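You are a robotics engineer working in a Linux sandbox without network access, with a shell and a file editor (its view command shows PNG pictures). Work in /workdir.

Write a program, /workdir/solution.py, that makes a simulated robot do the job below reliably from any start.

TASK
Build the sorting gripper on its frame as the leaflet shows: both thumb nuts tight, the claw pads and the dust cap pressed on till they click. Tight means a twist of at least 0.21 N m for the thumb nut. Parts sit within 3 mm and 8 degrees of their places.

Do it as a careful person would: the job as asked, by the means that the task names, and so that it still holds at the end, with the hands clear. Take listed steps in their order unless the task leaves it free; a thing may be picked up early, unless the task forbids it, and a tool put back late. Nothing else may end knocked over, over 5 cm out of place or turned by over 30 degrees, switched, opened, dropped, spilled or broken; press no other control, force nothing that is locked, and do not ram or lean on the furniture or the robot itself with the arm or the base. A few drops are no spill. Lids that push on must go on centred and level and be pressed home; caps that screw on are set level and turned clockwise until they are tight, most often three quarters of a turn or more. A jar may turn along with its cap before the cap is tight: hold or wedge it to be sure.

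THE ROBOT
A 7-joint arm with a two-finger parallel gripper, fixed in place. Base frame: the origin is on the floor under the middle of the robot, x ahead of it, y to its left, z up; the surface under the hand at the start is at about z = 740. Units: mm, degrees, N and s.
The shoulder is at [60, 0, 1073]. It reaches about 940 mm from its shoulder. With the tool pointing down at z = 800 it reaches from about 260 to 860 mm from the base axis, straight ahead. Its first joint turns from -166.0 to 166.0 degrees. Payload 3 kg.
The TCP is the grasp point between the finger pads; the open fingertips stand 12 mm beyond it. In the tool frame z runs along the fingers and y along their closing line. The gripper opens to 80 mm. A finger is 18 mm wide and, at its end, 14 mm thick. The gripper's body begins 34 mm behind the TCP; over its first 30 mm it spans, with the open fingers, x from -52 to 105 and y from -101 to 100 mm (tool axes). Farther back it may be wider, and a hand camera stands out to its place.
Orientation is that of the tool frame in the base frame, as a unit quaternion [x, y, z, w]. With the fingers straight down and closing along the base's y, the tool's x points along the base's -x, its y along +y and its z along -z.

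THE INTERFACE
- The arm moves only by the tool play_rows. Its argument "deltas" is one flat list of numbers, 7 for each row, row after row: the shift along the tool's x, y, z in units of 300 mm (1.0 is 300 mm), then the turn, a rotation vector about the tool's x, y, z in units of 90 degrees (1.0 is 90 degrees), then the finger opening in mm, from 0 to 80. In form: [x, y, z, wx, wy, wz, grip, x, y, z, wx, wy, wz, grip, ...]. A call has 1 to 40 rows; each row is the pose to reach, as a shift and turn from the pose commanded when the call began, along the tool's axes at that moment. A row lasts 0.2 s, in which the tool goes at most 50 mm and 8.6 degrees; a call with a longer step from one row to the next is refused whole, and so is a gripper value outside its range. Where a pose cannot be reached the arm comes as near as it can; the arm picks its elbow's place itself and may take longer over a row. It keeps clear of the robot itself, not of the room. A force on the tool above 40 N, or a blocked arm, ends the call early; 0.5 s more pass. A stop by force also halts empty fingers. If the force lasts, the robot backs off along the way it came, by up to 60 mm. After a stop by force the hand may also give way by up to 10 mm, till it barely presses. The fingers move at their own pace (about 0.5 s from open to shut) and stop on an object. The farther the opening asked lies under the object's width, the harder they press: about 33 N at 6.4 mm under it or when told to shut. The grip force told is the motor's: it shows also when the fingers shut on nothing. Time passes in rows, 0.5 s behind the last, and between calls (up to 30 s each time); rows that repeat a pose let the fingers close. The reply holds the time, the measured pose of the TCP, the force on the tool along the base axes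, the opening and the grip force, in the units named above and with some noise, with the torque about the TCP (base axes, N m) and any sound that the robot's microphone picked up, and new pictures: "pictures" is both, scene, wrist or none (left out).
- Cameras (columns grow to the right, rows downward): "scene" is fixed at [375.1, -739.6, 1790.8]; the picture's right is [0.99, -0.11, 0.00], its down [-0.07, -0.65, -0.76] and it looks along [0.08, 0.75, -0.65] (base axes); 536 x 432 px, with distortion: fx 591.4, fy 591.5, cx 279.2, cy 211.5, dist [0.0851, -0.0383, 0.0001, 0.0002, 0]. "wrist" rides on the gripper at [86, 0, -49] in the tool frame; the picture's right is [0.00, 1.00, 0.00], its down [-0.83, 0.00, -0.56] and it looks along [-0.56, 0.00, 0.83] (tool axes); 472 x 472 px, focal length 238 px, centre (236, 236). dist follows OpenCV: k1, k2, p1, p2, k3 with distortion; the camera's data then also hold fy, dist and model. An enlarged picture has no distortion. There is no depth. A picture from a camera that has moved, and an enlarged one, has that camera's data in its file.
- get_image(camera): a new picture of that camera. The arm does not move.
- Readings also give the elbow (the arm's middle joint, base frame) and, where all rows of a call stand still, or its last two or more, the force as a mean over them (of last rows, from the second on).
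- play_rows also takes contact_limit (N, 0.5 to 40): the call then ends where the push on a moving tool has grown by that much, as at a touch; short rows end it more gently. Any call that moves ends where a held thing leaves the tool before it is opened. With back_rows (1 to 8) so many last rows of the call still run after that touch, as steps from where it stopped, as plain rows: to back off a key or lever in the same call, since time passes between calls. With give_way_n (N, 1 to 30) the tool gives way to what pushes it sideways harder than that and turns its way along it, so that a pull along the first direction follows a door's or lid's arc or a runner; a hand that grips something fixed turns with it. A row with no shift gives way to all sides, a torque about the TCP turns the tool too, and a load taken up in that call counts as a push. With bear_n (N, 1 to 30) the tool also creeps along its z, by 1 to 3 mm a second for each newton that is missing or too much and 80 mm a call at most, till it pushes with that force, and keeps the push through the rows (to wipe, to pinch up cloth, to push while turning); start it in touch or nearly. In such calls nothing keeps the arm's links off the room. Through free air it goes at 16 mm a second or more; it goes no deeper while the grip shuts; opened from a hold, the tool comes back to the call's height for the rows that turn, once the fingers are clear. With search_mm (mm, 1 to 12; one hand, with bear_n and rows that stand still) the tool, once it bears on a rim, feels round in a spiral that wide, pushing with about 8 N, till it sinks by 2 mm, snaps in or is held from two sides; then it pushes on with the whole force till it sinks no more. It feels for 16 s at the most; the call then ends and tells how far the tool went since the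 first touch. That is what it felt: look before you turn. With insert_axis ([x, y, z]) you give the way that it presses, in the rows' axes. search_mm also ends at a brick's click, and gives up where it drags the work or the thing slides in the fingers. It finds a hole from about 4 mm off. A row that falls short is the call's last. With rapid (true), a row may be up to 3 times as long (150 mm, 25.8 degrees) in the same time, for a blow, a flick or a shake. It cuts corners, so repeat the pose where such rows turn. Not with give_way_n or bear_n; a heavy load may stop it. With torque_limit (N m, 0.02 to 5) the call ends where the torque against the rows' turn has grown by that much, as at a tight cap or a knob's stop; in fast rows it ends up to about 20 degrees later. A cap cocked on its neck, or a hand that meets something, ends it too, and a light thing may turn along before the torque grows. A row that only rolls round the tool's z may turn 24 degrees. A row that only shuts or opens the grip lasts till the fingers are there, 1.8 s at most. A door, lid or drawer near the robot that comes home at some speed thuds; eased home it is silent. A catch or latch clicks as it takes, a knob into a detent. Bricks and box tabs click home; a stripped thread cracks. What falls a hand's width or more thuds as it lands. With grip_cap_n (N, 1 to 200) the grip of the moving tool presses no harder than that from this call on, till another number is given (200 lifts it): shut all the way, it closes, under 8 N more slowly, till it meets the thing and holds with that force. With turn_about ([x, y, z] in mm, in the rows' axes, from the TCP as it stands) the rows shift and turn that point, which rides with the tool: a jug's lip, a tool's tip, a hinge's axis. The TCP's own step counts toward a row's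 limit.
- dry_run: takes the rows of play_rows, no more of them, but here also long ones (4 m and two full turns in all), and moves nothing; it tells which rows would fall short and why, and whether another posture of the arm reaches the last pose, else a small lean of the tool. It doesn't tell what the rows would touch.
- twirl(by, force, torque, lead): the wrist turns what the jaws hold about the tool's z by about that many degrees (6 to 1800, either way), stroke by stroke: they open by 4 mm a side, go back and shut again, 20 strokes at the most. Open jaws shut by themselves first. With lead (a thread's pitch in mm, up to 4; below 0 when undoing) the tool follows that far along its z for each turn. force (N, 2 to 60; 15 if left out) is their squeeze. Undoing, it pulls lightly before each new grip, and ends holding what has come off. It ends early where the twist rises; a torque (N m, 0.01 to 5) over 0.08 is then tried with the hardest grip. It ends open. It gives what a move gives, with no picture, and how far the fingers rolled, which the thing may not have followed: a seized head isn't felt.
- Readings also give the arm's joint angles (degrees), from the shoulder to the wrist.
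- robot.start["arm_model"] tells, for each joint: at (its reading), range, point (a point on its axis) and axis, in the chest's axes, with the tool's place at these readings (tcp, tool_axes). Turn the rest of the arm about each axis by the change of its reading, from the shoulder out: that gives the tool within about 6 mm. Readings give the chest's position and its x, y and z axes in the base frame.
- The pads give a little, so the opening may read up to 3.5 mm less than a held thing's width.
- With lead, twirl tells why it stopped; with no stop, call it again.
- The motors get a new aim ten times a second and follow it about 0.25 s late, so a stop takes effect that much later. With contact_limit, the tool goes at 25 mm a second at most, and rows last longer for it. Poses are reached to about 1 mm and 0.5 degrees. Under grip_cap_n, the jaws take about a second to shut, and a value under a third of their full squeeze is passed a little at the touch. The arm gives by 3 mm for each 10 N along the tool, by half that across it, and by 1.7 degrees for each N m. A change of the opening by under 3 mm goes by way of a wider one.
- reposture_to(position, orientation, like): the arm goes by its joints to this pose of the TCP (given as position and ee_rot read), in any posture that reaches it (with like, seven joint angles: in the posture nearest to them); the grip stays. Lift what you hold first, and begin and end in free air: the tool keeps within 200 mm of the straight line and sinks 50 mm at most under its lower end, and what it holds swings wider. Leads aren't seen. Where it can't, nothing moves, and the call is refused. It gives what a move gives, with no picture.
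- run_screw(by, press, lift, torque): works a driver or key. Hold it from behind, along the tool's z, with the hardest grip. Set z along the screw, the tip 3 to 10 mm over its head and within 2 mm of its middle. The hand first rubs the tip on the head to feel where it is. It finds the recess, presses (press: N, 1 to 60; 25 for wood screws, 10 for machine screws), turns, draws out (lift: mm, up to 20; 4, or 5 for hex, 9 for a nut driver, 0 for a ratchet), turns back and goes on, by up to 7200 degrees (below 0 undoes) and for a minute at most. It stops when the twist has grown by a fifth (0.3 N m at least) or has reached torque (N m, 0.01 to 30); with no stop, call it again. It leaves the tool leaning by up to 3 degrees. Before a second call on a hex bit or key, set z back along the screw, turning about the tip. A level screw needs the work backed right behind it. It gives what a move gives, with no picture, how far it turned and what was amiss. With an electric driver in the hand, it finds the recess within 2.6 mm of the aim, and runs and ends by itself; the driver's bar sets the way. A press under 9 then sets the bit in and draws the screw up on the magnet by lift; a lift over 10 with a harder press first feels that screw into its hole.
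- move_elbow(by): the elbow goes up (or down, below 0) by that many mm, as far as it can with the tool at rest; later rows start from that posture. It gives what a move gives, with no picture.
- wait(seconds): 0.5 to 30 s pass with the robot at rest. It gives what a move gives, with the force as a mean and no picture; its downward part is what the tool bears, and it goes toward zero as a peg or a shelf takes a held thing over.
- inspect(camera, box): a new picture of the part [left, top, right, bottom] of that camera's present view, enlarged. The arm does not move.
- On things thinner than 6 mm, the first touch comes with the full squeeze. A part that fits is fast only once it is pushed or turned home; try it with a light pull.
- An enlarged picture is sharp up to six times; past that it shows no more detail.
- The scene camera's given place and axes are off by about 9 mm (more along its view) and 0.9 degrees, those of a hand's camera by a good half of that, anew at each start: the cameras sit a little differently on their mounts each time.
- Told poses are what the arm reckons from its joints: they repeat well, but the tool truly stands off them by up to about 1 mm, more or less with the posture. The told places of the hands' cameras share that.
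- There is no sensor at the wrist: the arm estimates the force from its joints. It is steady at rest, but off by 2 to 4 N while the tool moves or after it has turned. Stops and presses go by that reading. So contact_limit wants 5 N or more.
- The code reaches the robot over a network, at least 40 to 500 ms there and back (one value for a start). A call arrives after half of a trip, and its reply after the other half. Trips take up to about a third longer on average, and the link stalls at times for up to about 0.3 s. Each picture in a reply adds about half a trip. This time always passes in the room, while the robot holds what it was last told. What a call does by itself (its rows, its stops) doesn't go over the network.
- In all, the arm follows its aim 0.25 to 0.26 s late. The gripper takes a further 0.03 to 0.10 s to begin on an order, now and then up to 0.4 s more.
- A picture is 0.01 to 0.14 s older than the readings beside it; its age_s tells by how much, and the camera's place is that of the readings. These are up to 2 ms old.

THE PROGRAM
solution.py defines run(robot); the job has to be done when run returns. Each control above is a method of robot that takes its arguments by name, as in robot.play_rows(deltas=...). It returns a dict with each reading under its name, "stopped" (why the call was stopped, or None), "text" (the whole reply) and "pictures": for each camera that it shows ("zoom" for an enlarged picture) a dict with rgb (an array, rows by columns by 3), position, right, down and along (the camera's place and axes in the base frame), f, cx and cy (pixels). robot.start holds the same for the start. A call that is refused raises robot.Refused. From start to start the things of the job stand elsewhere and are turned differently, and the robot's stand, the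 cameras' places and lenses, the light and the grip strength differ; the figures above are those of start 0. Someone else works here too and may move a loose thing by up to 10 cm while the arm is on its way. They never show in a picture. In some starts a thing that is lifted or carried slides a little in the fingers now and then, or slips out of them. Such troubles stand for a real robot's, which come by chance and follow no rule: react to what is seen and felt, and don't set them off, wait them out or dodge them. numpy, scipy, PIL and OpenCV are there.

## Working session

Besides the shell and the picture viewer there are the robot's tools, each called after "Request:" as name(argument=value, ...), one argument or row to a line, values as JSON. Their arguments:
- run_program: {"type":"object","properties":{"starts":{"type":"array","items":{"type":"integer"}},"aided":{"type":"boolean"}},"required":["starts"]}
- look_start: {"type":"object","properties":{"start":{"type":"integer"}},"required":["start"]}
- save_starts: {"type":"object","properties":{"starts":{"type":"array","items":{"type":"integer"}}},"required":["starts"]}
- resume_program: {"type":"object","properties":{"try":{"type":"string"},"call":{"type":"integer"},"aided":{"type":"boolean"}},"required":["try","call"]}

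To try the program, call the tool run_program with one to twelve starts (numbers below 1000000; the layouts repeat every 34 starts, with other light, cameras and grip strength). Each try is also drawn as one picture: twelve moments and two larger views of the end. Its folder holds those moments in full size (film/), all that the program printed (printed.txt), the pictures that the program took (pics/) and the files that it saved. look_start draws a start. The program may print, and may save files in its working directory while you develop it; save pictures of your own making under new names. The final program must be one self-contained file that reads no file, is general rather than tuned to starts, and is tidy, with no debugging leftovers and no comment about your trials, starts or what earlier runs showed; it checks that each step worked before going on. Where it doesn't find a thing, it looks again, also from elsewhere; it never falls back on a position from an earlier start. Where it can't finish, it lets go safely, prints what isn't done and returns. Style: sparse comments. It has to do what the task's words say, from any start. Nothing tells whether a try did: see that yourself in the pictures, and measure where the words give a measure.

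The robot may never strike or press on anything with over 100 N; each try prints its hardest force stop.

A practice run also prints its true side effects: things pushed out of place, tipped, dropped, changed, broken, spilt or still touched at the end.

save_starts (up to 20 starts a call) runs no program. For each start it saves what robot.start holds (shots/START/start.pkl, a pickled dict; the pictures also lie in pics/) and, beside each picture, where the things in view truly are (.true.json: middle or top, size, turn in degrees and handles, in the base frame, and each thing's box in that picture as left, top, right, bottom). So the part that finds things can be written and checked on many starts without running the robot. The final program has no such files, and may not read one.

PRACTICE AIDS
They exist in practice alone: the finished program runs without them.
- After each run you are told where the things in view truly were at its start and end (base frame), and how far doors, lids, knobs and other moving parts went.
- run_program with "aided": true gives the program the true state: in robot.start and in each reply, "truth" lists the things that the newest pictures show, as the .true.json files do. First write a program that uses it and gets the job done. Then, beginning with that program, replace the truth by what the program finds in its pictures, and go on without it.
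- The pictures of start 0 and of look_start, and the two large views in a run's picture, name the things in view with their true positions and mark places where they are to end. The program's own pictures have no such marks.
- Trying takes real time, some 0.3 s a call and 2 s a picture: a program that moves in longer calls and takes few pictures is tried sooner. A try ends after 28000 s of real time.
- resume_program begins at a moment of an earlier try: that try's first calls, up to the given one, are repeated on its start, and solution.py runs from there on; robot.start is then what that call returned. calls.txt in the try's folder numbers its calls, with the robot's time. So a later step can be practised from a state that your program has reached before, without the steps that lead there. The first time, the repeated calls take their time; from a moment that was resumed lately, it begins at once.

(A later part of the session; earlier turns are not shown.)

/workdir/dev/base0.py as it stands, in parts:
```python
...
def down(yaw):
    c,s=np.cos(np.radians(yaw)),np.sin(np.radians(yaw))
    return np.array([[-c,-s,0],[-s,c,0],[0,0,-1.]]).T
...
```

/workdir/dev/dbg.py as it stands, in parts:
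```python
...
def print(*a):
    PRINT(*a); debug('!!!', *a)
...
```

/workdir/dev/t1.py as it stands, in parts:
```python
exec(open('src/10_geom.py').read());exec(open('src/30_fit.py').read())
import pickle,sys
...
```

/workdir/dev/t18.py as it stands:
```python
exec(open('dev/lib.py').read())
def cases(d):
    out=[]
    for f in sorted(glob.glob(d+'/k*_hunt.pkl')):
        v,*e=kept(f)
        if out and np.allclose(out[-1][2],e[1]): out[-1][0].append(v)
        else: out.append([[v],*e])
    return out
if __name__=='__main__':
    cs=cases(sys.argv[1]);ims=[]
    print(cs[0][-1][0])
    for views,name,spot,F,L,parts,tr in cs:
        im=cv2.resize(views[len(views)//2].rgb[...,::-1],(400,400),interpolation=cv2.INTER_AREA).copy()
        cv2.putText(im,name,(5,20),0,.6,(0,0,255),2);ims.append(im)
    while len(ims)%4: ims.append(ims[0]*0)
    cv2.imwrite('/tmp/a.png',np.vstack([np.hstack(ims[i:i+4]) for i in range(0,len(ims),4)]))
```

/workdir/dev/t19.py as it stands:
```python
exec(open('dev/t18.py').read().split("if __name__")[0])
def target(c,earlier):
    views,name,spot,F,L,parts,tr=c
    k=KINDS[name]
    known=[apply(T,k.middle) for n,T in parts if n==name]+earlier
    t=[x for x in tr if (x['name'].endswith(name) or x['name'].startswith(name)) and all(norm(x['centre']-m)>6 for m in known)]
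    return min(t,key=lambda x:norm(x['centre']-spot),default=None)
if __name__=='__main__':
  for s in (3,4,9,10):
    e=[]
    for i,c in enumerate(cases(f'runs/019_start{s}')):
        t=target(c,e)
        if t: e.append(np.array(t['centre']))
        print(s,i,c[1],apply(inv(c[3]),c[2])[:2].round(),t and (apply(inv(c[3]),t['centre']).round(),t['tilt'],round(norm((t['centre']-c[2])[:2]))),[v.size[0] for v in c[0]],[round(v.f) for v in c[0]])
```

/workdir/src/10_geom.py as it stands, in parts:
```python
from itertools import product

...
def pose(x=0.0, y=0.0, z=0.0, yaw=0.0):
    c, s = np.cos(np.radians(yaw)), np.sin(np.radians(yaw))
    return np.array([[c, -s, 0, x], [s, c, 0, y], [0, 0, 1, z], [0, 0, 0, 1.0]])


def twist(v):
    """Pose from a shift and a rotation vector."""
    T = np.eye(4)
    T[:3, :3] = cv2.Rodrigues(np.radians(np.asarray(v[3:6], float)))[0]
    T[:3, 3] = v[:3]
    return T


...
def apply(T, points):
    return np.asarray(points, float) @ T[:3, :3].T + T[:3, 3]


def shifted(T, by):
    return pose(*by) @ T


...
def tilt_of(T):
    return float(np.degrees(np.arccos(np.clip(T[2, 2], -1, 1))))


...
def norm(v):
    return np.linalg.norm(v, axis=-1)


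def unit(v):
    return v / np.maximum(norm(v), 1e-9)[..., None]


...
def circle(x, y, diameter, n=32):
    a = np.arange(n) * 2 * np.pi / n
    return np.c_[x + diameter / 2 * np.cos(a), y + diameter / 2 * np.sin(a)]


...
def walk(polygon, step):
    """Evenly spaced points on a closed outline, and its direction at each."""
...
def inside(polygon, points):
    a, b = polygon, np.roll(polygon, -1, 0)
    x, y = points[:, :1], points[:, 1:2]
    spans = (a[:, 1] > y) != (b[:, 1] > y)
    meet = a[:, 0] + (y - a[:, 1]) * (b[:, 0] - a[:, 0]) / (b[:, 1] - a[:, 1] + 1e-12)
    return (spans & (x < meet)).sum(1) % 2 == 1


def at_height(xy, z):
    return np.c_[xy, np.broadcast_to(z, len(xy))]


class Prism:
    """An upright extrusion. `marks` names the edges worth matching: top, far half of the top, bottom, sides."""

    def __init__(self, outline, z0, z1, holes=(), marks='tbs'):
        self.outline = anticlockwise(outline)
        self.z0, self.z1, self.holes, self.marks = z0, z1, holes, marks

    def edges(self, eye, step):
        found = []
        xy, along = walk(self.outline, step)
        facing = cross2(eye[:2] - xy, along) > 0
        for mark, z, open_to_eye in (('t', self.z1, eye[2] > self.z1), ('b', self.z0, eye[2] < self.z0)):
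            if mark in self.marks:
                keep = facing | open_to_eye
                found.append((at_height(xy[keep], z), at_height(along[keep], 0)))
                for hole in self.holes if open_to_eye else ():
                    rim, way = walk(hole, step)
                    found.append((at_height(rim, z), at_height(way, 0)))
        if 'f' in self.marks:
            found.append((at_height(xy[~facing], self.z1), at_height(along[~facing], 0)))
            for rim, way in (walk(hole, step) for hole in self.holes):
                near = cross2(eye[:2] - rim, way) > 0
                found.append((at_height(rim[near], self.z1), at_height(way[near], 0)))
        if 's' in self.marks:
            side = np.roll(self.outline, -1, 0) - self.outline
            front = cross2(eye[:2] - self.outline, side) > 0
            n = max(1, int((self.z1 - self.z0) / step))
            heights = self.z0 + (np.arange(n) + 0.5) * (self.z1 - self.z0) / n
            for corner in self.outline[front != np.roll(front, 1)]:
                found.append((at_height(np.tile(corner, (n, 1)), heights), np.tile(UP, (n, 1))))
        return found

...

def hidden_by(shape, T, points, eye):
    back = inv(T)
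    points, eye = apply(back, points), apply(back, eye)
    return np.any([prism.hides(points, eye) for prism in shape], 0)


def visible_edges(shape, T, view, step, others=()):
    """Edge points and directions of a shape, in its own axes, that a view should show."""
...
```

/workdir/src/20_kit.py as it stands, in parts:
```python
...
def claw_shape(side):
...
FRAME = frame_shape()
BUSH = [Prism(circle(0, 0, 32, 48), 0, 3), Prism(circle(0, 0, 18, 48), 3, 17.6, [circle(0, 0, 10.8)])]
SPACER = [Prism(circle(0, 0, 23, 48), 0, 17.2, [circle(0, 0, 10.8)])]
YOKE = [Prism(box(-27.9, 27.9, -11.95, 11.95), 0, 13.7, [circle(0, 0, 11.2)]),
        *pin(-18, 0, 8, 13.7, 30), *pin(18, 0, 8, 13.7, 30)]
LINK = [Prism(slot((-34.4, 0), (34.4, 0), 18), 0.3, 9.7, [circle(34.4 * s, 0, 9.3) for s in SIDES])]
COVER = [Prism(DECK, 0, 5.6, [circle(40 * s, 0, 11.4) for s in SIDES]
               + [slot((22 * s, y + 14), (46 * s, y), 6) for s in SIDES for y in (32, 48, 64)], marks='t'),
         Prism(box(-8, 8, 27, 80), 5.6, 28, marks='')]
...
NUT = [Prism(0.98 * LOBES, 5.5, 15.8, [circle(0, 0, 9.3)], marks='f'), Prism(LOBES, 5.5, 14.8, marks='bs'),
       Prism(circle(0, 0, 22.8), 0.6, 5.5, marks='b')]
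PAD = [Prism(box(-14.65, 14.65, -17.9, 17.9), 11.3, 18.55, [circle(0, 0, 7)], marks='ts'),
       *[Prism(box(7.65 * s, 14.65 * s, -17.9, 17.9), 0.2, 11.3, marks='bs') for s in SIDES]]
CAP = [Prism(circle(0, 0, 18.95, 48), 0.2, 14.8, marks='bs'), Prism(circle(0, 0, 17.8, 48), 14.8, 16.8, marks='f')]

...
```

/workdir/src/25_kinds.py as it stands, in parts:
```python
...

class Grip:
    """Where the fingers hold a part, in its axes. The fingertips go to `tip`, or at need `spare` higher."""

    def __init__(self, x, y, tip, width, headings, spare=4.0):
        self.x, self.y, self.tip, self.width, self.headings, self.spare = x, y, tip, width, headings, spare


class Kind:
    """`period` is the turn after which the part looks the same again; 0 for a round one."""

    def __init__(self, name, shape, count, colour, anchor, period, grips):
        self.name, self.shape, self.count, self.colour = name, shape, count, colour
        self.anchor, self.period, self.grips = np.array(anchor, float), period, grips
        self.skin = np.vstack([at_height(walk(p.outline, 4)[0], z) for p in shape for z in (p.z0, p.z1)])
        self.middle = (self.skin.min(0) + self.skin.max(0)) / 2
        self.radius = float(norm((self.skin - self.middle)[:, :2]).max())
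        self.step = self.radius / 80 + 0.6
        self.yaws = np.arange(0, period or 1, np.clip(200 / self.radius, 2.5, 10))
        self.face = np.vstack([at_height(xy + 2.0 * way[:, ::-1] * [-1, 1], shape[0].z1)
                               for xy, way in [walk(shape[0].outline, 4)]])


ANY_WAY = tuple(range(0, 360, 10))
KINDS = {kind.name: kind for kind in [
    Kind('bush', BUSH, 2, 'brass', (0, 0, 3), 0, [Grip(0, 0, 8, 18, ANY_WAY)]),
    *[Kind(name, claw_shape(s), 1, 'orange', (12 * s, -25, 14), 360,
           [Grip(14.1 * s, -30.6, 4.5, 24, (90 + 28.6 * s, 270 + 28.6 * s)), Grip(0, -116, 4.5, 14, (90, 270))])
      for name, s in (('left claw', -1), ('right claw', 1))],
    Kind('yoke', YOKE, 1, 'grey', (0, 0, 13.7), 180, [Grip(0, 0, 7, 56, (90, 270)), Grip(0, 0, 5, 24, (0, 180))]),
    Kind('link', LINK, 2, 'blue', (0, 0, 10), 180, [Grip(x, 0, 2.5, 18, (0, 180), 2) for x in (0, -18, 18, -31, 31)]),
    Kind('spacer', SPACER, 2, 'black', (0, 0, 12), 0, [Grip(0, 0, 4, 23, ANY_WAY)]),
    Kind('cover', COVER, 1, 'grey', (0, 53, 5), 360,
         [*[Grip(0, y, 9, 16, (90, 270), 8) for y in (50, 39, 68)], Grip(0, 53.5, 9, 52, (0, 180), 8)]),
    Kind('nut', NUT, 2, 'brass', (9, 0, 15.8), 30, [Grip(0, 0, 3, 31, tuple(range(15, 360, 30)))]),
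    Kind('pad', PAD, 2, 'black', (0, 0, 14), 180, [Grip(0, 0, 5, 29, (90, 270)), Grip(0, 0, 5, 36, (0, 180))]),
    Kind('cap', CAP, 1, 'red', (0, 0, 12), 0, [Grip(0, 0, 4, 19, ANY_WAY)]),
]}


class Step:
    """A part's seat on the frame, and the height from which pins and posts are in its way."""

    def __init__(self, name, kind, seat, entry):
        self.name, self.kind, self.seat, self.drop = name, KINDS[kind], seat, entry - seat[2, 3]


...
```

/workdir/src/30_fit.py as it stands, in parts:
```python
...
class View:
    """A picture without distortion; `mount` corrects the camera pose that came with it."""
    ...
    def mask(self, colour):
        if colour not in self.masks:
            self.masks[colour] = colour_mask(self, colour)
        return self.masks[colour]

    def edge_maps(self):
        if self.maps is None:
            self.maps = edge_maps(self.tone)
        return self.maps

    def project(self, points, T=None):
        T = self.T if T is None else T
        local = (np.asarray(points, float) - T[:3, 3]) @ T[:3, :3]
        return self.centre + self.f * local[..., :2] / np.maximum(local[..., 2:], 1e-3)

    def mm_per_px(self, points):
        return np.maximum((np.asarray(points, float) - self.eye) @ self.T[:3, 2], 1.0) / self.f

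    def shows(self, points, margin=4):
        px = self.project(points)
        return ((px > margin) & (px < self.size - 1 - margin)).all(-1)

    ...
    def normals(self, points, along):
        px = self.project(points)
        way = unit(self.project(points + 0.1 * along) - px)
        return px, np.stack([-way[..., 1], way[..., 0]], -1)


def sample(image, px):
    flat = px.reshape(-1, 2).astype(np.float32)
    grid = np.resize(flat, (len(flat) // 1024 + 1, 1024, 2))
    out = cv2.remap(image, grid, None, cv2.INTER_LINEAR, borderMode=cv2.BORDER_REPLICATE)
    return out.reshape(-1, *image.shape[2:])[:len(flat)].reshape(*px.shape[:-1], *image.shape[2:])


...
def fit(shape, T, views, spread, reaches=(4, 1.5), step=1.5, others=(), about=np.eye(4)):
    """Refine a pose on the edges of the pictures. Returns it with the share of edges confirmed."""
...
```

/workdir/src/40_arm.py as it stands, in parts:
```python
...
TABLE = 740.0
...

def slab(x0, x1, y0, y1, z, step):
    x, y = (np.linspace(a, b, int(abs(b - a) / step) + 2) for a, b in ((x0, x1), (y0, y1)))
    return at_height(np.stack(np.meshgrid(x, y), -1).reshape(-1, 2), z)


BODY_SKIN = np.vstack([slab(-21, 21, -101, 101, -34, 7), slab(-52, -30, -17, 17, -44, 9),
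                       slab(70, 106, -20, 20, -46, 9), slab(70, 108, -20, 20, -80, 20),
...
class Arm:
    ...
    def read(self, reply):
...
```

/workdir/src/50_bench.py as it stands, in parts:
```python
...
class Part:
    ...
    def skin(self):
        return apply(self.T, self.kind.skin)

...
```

View /tmp/a.png

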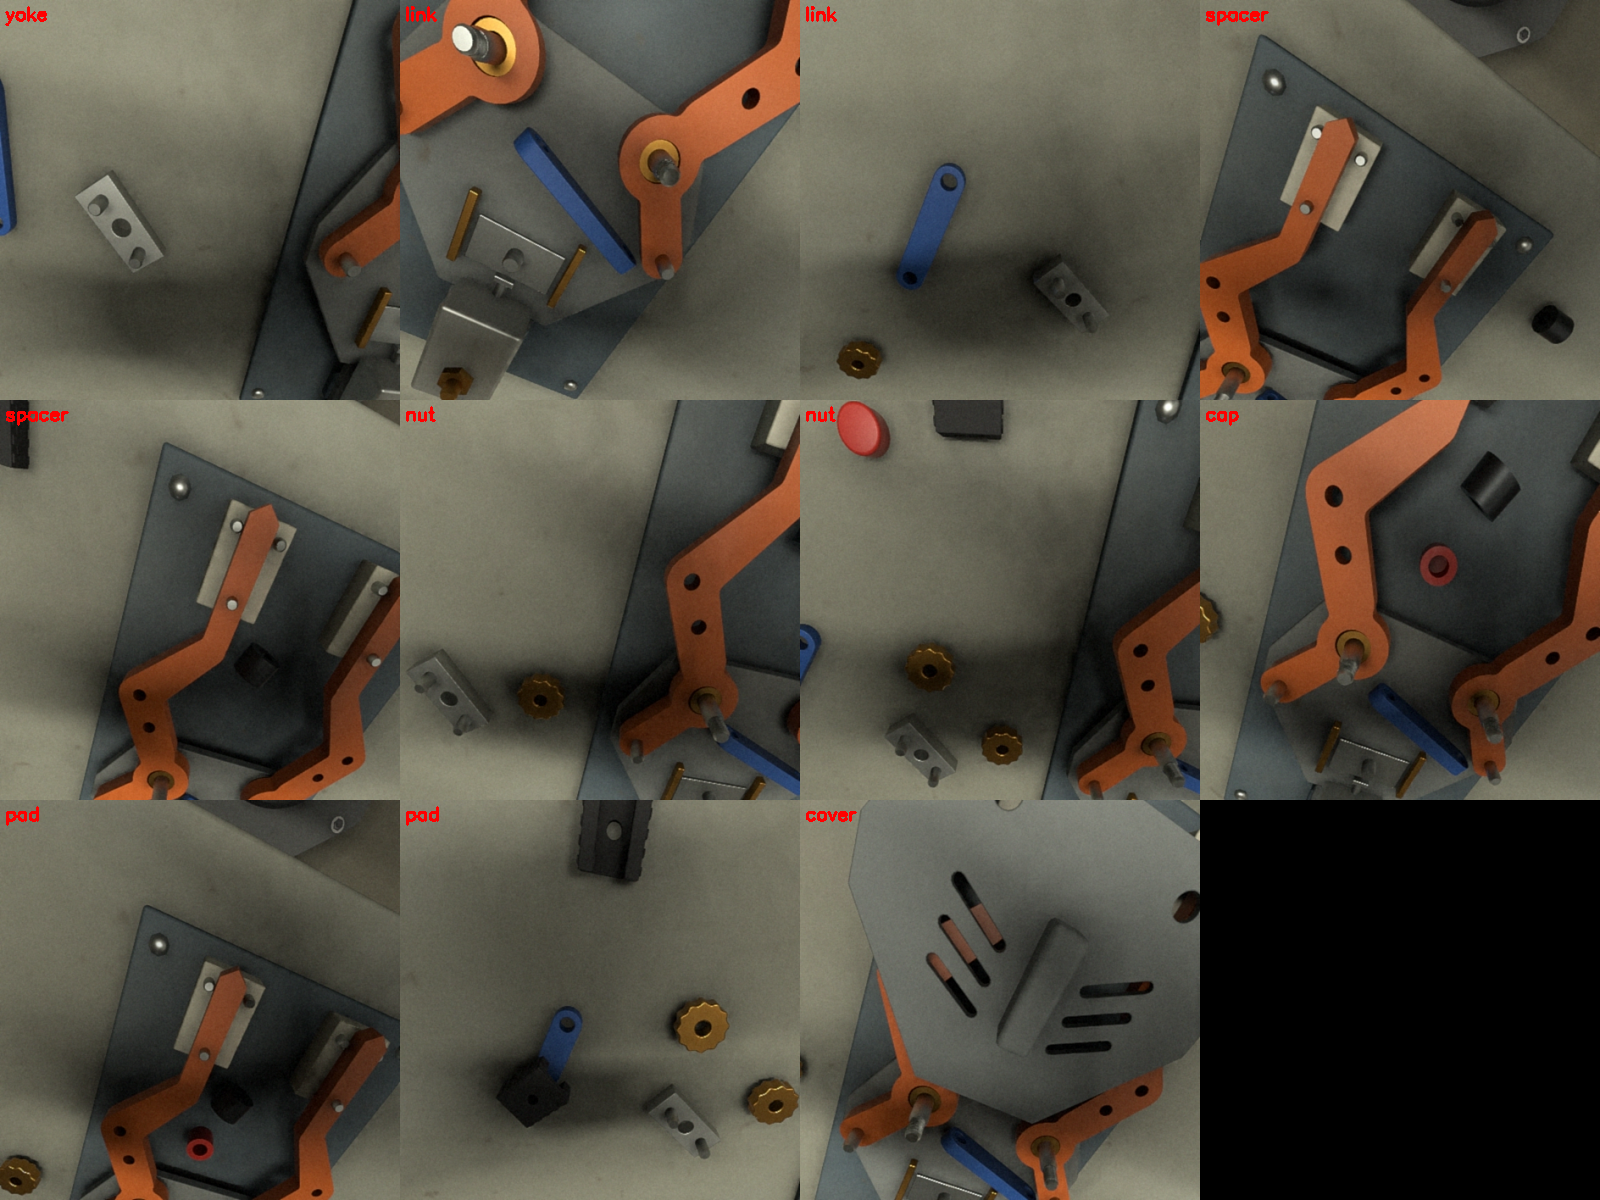

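```bash
cd /workdir && cp -r src src_v1 && python3 - <<'E'
s=open('src/20_kit.py').read()
s=s.replace("Prism(circle(0, 0, 22.8), 0.6, 5.5, marks='b')]","Prism(circle(0, 0, 22.8), 0.6, 5.5, [circle(0, 0, 9.3)], marks='b')]")
s=s.replace("CAP = [Prism(circle(0, 0, 18.95, 48), 0.2, 14.8, marks='bs'), Prism","CAP = [Prism(circle(0, 0, 18.95, 48), 0.2, 14.8, [circle(0, 0, 11)], marks='bs'),\n       Prism")
open('src/20_kit.py','w').write(s)
s=open('src/25_kinds.py').read()
b=s.index('class Step')
new='''class Grip:
    """Where the fingers hold a part, in its axes. The fingertips go to `tip`, or at need `spare` higher."""

    def __init__(self, x, y, tip, width, headings, spare=4.0):
        self.x, self.y, self.tip, self.width, self.headings, self.spare = x, y, tip, width, headings, spare


class Pinch:
    """A line along which the fingers can close on a part that lies on its side or upside down."""

    def __init__(self, point, width, headings, roll=0.0):
        self.point, self.width, self.headings, self.roll = point, width, headings, roll


class Kind:
    """`period` is the turn after which the part looks the same again; 0 for a round one.

    `tilts` are the turns about its x and y at which it may lie after a fall."""

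    def __init__(self, name, shape, count, colour, anchor, period, tilts, grips, pinches):
        self.name, self.shape, self.count, self.colour = name, shape, count, colour
        self.anchor, self.period, self.grips, self.pinches = np.array(anchor, float), period, grips, pinches
        self.tilts = [twist([0, 0, 0, 0, b, 0]) @ twist([0, 0, 0, a, 0, 0]) for a, b in tilts]
        self.skin = np.vstack([at_height(walk(p.outline, 4)[0], z) for p in shape for z in (p.z0, p.z1)])
        self.middle = (self.skin.min(0) + self.skin.max(0)) / 2
        self.radius = float(norm((self.skin - self.middle)[:, :2]).max())
        self.step = self.radius / 80 + 0.6
        self.yaws = np.arange(0, period or 1, np.clip(200 / self.radius, 2.5, 10))
        self.face = np.vstack([at_height(xy + 2.0 * way[:, ::-1] * [-1, 1], shape[0].z1)
                               for xy, way in [walk(shape[0].outline, 4)]])


ANY_WAY = tuple(range(0, 360, 10))
FLATS = tuple(range(15, 360, 30))
OVER_X = [(a, 0) for a in np.linspace(0, 180, 9)]
OVER_Y = [(0, b) for b in np.linspace(22.5, 157.5, 7)]
REVERSIBLE = ('link', 'spacer')
KINDS = {kind.name: kind for kind in [
    Kind('bush', BUSH, 2, 'brass', (0, 0, 3), 0, OVER_X,
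         [Grip(0, 0, 8, 18, ANY_WAY)], [Pinch((0, 0, 1.5), 32, ANY_WAY)]),
    *[Kind(name, claw_shape(s), 1, 'orange', (12 * s, -25, 14), 360, product(range(-24, 25, 8), range(-44, 45, 22)),
           [Grip(14.1 * s, -30.6, 4.5, 24, (90 + 28.6 * s, 270 + 28.6 * s)), Grip(0, -116, 4.5, 14, (90, 270))],
           [Pinch((x * s, y, 7), 14, (0, ), roll) for x, y in ((14, -30), (30, -60)) for roll in (90, -90)])
      for name, s in (('left claw', -1), ('right claw', 1))],
    Kind('yoke', YOKE, 1, 'grey', (0, 0, 13.7), 180, product((0, 30, 60, 90, 119, 150), (0, -18, 18, -40, 40, 90)),
         [Grip(0, 0, 7, 56, (90, 270)), Grip(0, 0, 5, 24, (0, 180))],
         [Pinch((0, 0, 7), 56, (90, 270)), Pinch((0, 0, 7), 24, (0, 180))]),
    Kind('link', LINK, 2, 'blue', (0, 0, 10), 180, product((-45, 0, 45, 90), (0, 10, 20, 32, 45)),
         [Grip(x, 0, 2.5, 18, (0, 180), 2) for x in (0, -18, 18, -31, 31)],
         [Pinch((x, 0, 5), 10, (0, 180), 90) for x in (0, -22, 22)]),
    Kind('spacer', SPACER, 2, 'black', (0, 0, 12), 0, OVER_X[:5],
         [Grip(0, 0, 4, 23, ANY_WAY)], [Pinch((0, 0, 8.6), 23, ANY_WAY), Pinch((0, 0, 8.6), 17.5, (0, 180), 90)]),
    Kind('cover', COVER, 1, 'grey', (0, 53, 5), 360, product(range(-30, 31, 10), repeat=2),
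         [*[Grip(0, y, 9, 16, (90, 270), 8) for y in (50, 39, 68)], Grip(0, 53.5, 9, 54.5, (0, 180), 8)], []),
    Kind('nut', NUT, 2, 'brass', (9, 0, 15.8), 30, OVER_X,
         [Grip(0, 0, 3, 31, FLATS)], [Pinch((0, 0, 10.5), 31, ANY_WAY)]),
    Kind('pad', PAD, 2, 'black', (0, 0, 14), 180, OVER_X + OVER_Y,
         [Grip(0, 0, 5, 29, (90, 270)), Grip(0, 0, 5, 36, (0, 180))],
         [Pinch((0, 0, 10), 29, (90, 270)), Pinch((0, 0, 13), 36, (0, 180))]),
    Kind('cap', CAP, 1, 'red', (0, 0, 12), 0, OVER_X,
         [Grip(0, 0, 4, 19, ANY_WAY)], [Pinch((0, 0, 8), 19, ANY_WAY), Pinch((0, 0, 8.5), 17, (0, 180), 90)]),
]}


'''
open('src/25_kinds.py','w').write(new+s[b:])
open('src/37_hunt.py','w').write('''
# ---------------------------------------------------------------- finding a part that has fallen

def crossing(view, points, along):
    """Pixels of edge points, and which of the eight edge maps each belongs to."""
    px, normal = view.normals(points, along)
    return px, np.round(np.arctan2(normal[:, 1], normal[:, 0]) * 8 / np.pi).astype(int) % 8


def unexplained_edges(view, known, width):
    """The view's edge maps without the edges of the known things."""
    explained = np.zeros(view.edge_maps().shape, np.uint8)
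    for shape, T in known:
        points, along = visible_edges([Prism(p.outline, p.z0, p.z1, p.holes) for p in shape], T, view, 1.5, known)
        px, way = crossing(view, apply(T, points), along @ T[:3, :3].T)
        x, y = np.rint(px).astype(int).T
        for beside in (-1, 0, 1):
            explained[(way + beside) % 8, y, x] = 1
    return view.edge_maps() * np.array([cv2.dilate(m, np.ones((width, width))) == 0 for m in explained])


@lru_cache(None)
def aspect(kind, direction):
    """Some of the edge points that a part shows in this direction."""
    eye = kind.middle + 220 * unit(np.array(direction))
    found = [e for prism in kind.shape for e in prism.edges(eye, kind.step)]
    points, along = np.vstack([e[0] for e in found]), np.vstack([e[1] for e in found])
    seen = np.flatnonzero(~hidden_by(kind.shape, np.eye(4), points, eye))
    seen = seen[np.linspace(0, len(seen) - 1, 56).astype(int)]
    return points[seen], along[seen]


class Hunt:
    """Looks in several views at once for a part in any attitude."""

    def __init__(self, kind, views, known, spot):
        self.kind, self.views, self.known = kind, views, known
        self.cell = 2.3 + kind.radius / 15
        self.centre = kind.anchor if kind.radius > 60 else kind.middle
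        self.maps, self.hints = [], []
        for view in views:
            mm = 1 / float(view.mm_per_px(spot))
            maps = unexplained_edges(view, known + view.blockers, 2 * int(1.5 * mm + 1.5) + 1)
            if kind.colour != 'grey':
                maps *= cv2.dilate(view.mask(kind.colour).astype(np.uint8), np.ones((2 * int(2.5 * mm + 1) + 1,) * 2))
            self.hints.append(cv2.GaussianBlur(maps.max(0), (0, 0), min(0.6 * kind.radius, 16) * mm))
            slack = np.ones((2 * int(0.25 * self.cell * mm) + 1,) * 2)
            self.maps.append(np.array([cv2.GaussianBlur(cv2.dilate(m, slack), (0, 0), 0.2 * self.cell * mm) for m in maps]))

    def likely_places(self, spots):
        """Groups of spots round those that look most promising."""
        shown = np.array([view.shows(spots) for view in self.views])
        hints = np.array([sample(hint, view.project(spots)) for view, hint in zip(self.views, self.hints)])
        votes = np.where(shown, np.sqrt(hints), 0.2).mean(0) * (shown.sum(0) > 1)
        spots = spots[np.argsort(-votes)[:20000]]
        reach = max(20, self.kind.radius)
        for _ in range(5 if self.kind.radius < 60 else 2):
            if len(spots):
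                near = norm((spots - spots[0])[:, :2]) < reach
                yield spots[near][:int(200 + 12 * self.kind.radius)]
                spots = spots[~near]

    def agreement(self, T, shifts, every=1):
        total = 0
        for view, maps in zip(self.views, self.maps):
            direction = np.rint(4 * unit((view.eye - T[:3, 3]) @ T[:3, :3] - self.kind.middle))
            points, along = (a[::every] for a in aspect(self.kind, tuple(direction)))
            points = apply(T, points)
            way = crossing(view, points, along @ T[:3, :3].T)[1]
            at = np.clip(np.rint(view.project(points + shifts[:, None])), 0, view.size - 1).astype(int)
            total = total + maps[way, at[..., 1], at[..., 0]].mean(1)
        return total / len(self.views)

    def rough_poses(self, spots):
        found, step = [], 57 * self.cell / self.kind.radius
        for tilt in self.kind.tilts:
            turned = []
            for yaw in np.arange(0, 360 if 1 < tilt_of(tilt) < 179 else self.kind.period or 1, step):
                T = pose(*spots[0], yaw) @ tilt @ pose(*-self.centre)
                shifts = spots - spots[0]
                shifts = shifts[np.argsort(-self.agreement(T, shifts, 5))[:30]]
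                scores = self.agreement(T, shifts)
                turned.append((scores.max(), shifted(T, shifts[scores.argmax()])))
            found += sorted(turned, key=lambda f: -f[0])[:2]
        return sorted(found, key=lambda f: -f[0])[:8]

    def refine(self, T):
        """Returns the weight of evidence for the fitted pose, the share of its edges confirmed, and the pose."""
        kind, step = self.kind, self.kind.radius / 40 + 0.8
        turns = (0, 10, 20) if kind.period == 30 else (0,)
        T, score = max((fit(kind.shape, T @ pose(yaw=a), self.views, (5, 5, 8, 12, 12, 12 * (kind.period > 0)),
                            (2 * self.cell, self.cell, 2), step, self.known, pose(*kind.middle)) for a in turns),
                       key=lambda f: f[1])
        edges = sum(len(visible_edges(kind.shape, T, view, step, self.known)[0]) for view in self.views)
        return (score + self.agreement(T, np.zeros((1, 3)))[0]) * edges ** 0.25, score, T

    def finds(self, spots):
        """The best pose at each likely place, best first."""
        places = [self.rough_poses(group) for group in self.likely_places(spots)]
        least = 0.75 * max((poses[0][0] for poses in places), default=0)
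        refined = [[self.refine(T) for rough, T in poses if rough > least] for poses in places]
        return sorted((max(fits, key=lambda f: f[0]) for fits in refined if fits), key=lambda f: -f[0])

''')
s=open('src/10_geom.py').read()
s=s.replace("from itertools import product","from functools import cached_property, lru_cache\nfrom itertools import product")
s=s.replace('''class Prism:''','''def slab(x0, x1, y0, y1, z, step):
    x, y = (np.linspace(a, b, int(abs(b - a) / step) + 2) for a, b in ((x0, x1), (y0, y1)))
    return at_height(np.stack(np.meshgrid(x, y), -1).reshape(-1, 2), z)


class Prism:''')
s=s.replace('''    def edges(self, eye, step):''','''    @cached_property
    def surface(self):
        (x0, y0), (x1, y1) = self.outline.min(0), self.outline.max(0)
        grid = slab(x0, x1, y0, y1, 0, 2.5)[:, :2]
        rim = walk(self.outline, 2.5)[0]
        return np.vstack([*[at_height(grid[inside(self.outline, grid)], z) for z in (self.z0, self.z1)],
                          *[at_height(rim, z) for z in np.linspace(self.z0, self.z1, 6)]])

    def edges(self, eye, step):''')
s=s.replace('''def hidden_by(''','''class Relief:
    """The height of whatever stands at each place, widened by a margin."""
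    CELL, HALF = 4.0, 350

    def __init__(self, solids, floor, margin):
        points = np.vstack([apply(T, prism.surface) for shape, T in solids for prism in shape])
        heights = np.full((2 * self.HALF,) * 2, floor, np.float32)
        np.maximum.at(heights, self.cells(points), points[:, 2].astype(np.float32))
        n = 2 * round(margin / self.CELL) + 1
        self.heights = cv2.dilate(heights, cv2.getStructuringElement(cv2.MORPH_ELLIPSE, (n, n)))

    def cells(self, points):
        at = np.clip((points[..., :2] / self.CELL + self.HALF).astype(int), 0, 2 * self.HALF - 1)
        return at[..., 0], at[..., 1]

    def __call__(self, points):
        return self.heights[self.cells(points)]


def hidden_by(''')
open('src/10_geom.py','w').write(s)
s=open('src/40_arm.py').read()
a=s.index('def slab(');b=s.index('BODY_SKIN =')
open('src/40_arm.py','w').write(s[:a]+s[b:])
E
cat > dev/t20.py <<'E'
exec(open('dev/t19.py').read().split("if __name__=='__main__':\n  for")[0])
def shrunk(v,k):
    n=int(round(v.size[0]*k));k=n/v.size[0]
    w=View(dict(rgb=cv2.resize(v.rgb,(n,n),interpolation=cv2.INTER_LINEAR),f=v.f*k,cx=(v.centre[0]+.5)*k,cy=(v.centre[1]+.5)*k,position=v.eye,right=v.T[:3,0],down=v.T[:3,1],along=v.T[:3,2]),blockers=v.blockers);w.white=v.white;return w
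def places(kind,known,spot,radius,cell):
    sp=np.vstack([slab(-radius,radius,-radius,radius,z,cell) for z in np.arange(5,105,cell)])+[*spot[:2],TABLE]
    top=Relief(known,TABLE,min(kind.radius,60))(sp)
    return sp[(sp[:,2]<top+22)]
ims=[]
for arg in sys.argv[1:]:
    s,*only=arg.split(':');e=[]
    for i,c in enumerate(cases(f'runs/019_start{s}')):
        t=target(c,[x[0] for x in e]);views,name,spot,F,L,parts,tr=c;kind=KINDS[name]
        if t is None or t['centre'][2]<700: continue
        ctr=np.array(t['centre']);vis=sum(v.shows(ctr,20) for v in views)
        e.append((ctr,None))
        if vis<2 or (only and str(i) not in only[0].split(',')): continue
        known=[(FRAME,F)]+[(KINDS[n].shape,T) for n,T in parts]+[x[1] for x in e if x[1]]
        known=[k for k in known if norm(k[1][:3,3]-spot)<330]
        t0=time.time();h=Hunt(kind,[shrunk(v,238/v.f) for v in views],known,spot);t1=time.time()
        fs=h.finds(places(kind,known,spot,150,h.cell))
        d=[norm(apply(f[2],kind.middle)-ctr) for f in fs]
        print(s,i,name,vis,t['tilt'],'|',[(round(f[0],2),round(f[1],2),round(x),round(tilt_of(f[2]))) for f,x in zip([(float(f[0]),*f[1:]) for f in fs],d)],round(t1-t0,1),round(time.time()-t1,1),flush=True)
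        if d and min(d)<8: e[-1]=(ctr,(kind.shape,fs[int(np.argmin(d))][2]))
E
(timeout 560 python3 dev/t20.py 3 9 > /tmp/o1 2>&1 &  timeout 560 python3 dev/t20.py 4 10 > /tmp/o2 2>&1; wait; cat /tmp/o1 /tmp/o2)
```

```text
3 0 yoke 3 0 | [(7.48, 0.76, 1, 1)] 0.4 22.9
3 1 link 3 90 | [(6.98, 0.77, 1, 90)] 0.4 17.1
3 2 link 3 0 | [(7.6, 0.89, 1, 2)] 0.4 13.9
3 3 spacer 3 90 | [(5.81, 0.7, 1, 91)] 0.5 1.8
3 4 spacer 3 90 | [(5.17, 0.61, 0, 90)] 0.4 1.8
3 5 nut 3 0 | [(6.04, 0.78, 1, 1)] 0.5 4.5
3 6 nut 3 0 | [(6.29, 0.81, 1, 1)] 0.4 4.9
3 7 cap 3 180 | [(6.67, 0.85, 1, 179)] 0.7 2.6
3 9 pad 3 0 | [(6.71, 0.79, 142, 179), (6.04, 0.71, 2, 2)] 0.4 10.1
3 10 cover 3 3 | [(7.1, 0.81, 1, 3)] 0.6 43.5
9 0 link 3 0 | [(7.44, 0.86, 1, 1)] 0.6 14.0
9 1 link 3 0 | [(7.45, 0.89, 1, 2)] 0.5 15.1
9 3 spacer 3 180 | [(6.03, 0.76, 1, 1)] 0.5 2.2
9 4 cap 2 0 | [(4.47, 0.61, 1, 176)] 0.5 3.0
9 6 pad 3 0 | [(7.42, 0.79, 1, 1)] 0.4 7.4
4 0 yoke 3 119 | [(6.73, 0.72, 1, 121)] 0.4 19.9
4 2 link 3 0 | [(7.94, 0.92, 1, 0), (7.74, 0.87, 74, 2)] 0.5 15.1
4 3 spacer 3 3 | [(6.43, 0.84, 1, 4)] 0.4 1.4
4 4 spacer 3 121 | [(5.35, 0.71, 1, 59)] 0.6 1.9
4 5 nut 3 0 | [(5.74, 0.72, 0, 4)] 0.4 5.0
4 6 nut 3 133 | [(5.15, 0.69, 1, 130)] 0.5 5.1
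4 7 cap 3 0 | [(6.49, 0.9, 1, 3)] 0.3 1.8
4 8 pad 3 0 | [(7.27, 0.81, 1, 1)] 0.3 7.7
4 9 pad 3 0 | [(7.37, 0.79, 1, 1)] 0.4 6.6
4 10 right claw 3 12 | [(8.08, 0.89, 1, 12)] 0.5 32.1
4 11 cover 3 0 | [(7.92, 0.76, 1, 0)] 0.4 40.1
10 0 bush 3 180 | [(5.86, 0.71, 1, 177)] 0.3 3.0
10 2 yoke 3 90 | [(5.56, 0.56, 1, 91), (4.75, 0.61, 154, 47)] 0.4 24.1
10 3 link 3 19 | [(6.84, 0.8, 1, 18)] 0.4 16.1
10 4 nut 3 0 | [(5.99, 0.63, 4, 178)] 0.4 4.6
10 5 nut 3 0 | [(6.0, 0.72, 1, 5)] 0.4 4.7
10 6 cap 3 0 | [(5.5, 0.85, 1, 1)] 0.4 2.1
10 7 pad 3 0 | [(6.2, 0.71, 1, 2)] 0.4 8.2
10 8 pad 3 180 | [(7.14, 0.79, 0, 179)] 0.5 8.5
10 9 left claw 3 0 | [(8.49, 0.86, 1, 0)] 0.4 30.0
10 10 cover 3 12 | [(7.35, 0.79, 1, 12)] 0.4 40.5
```

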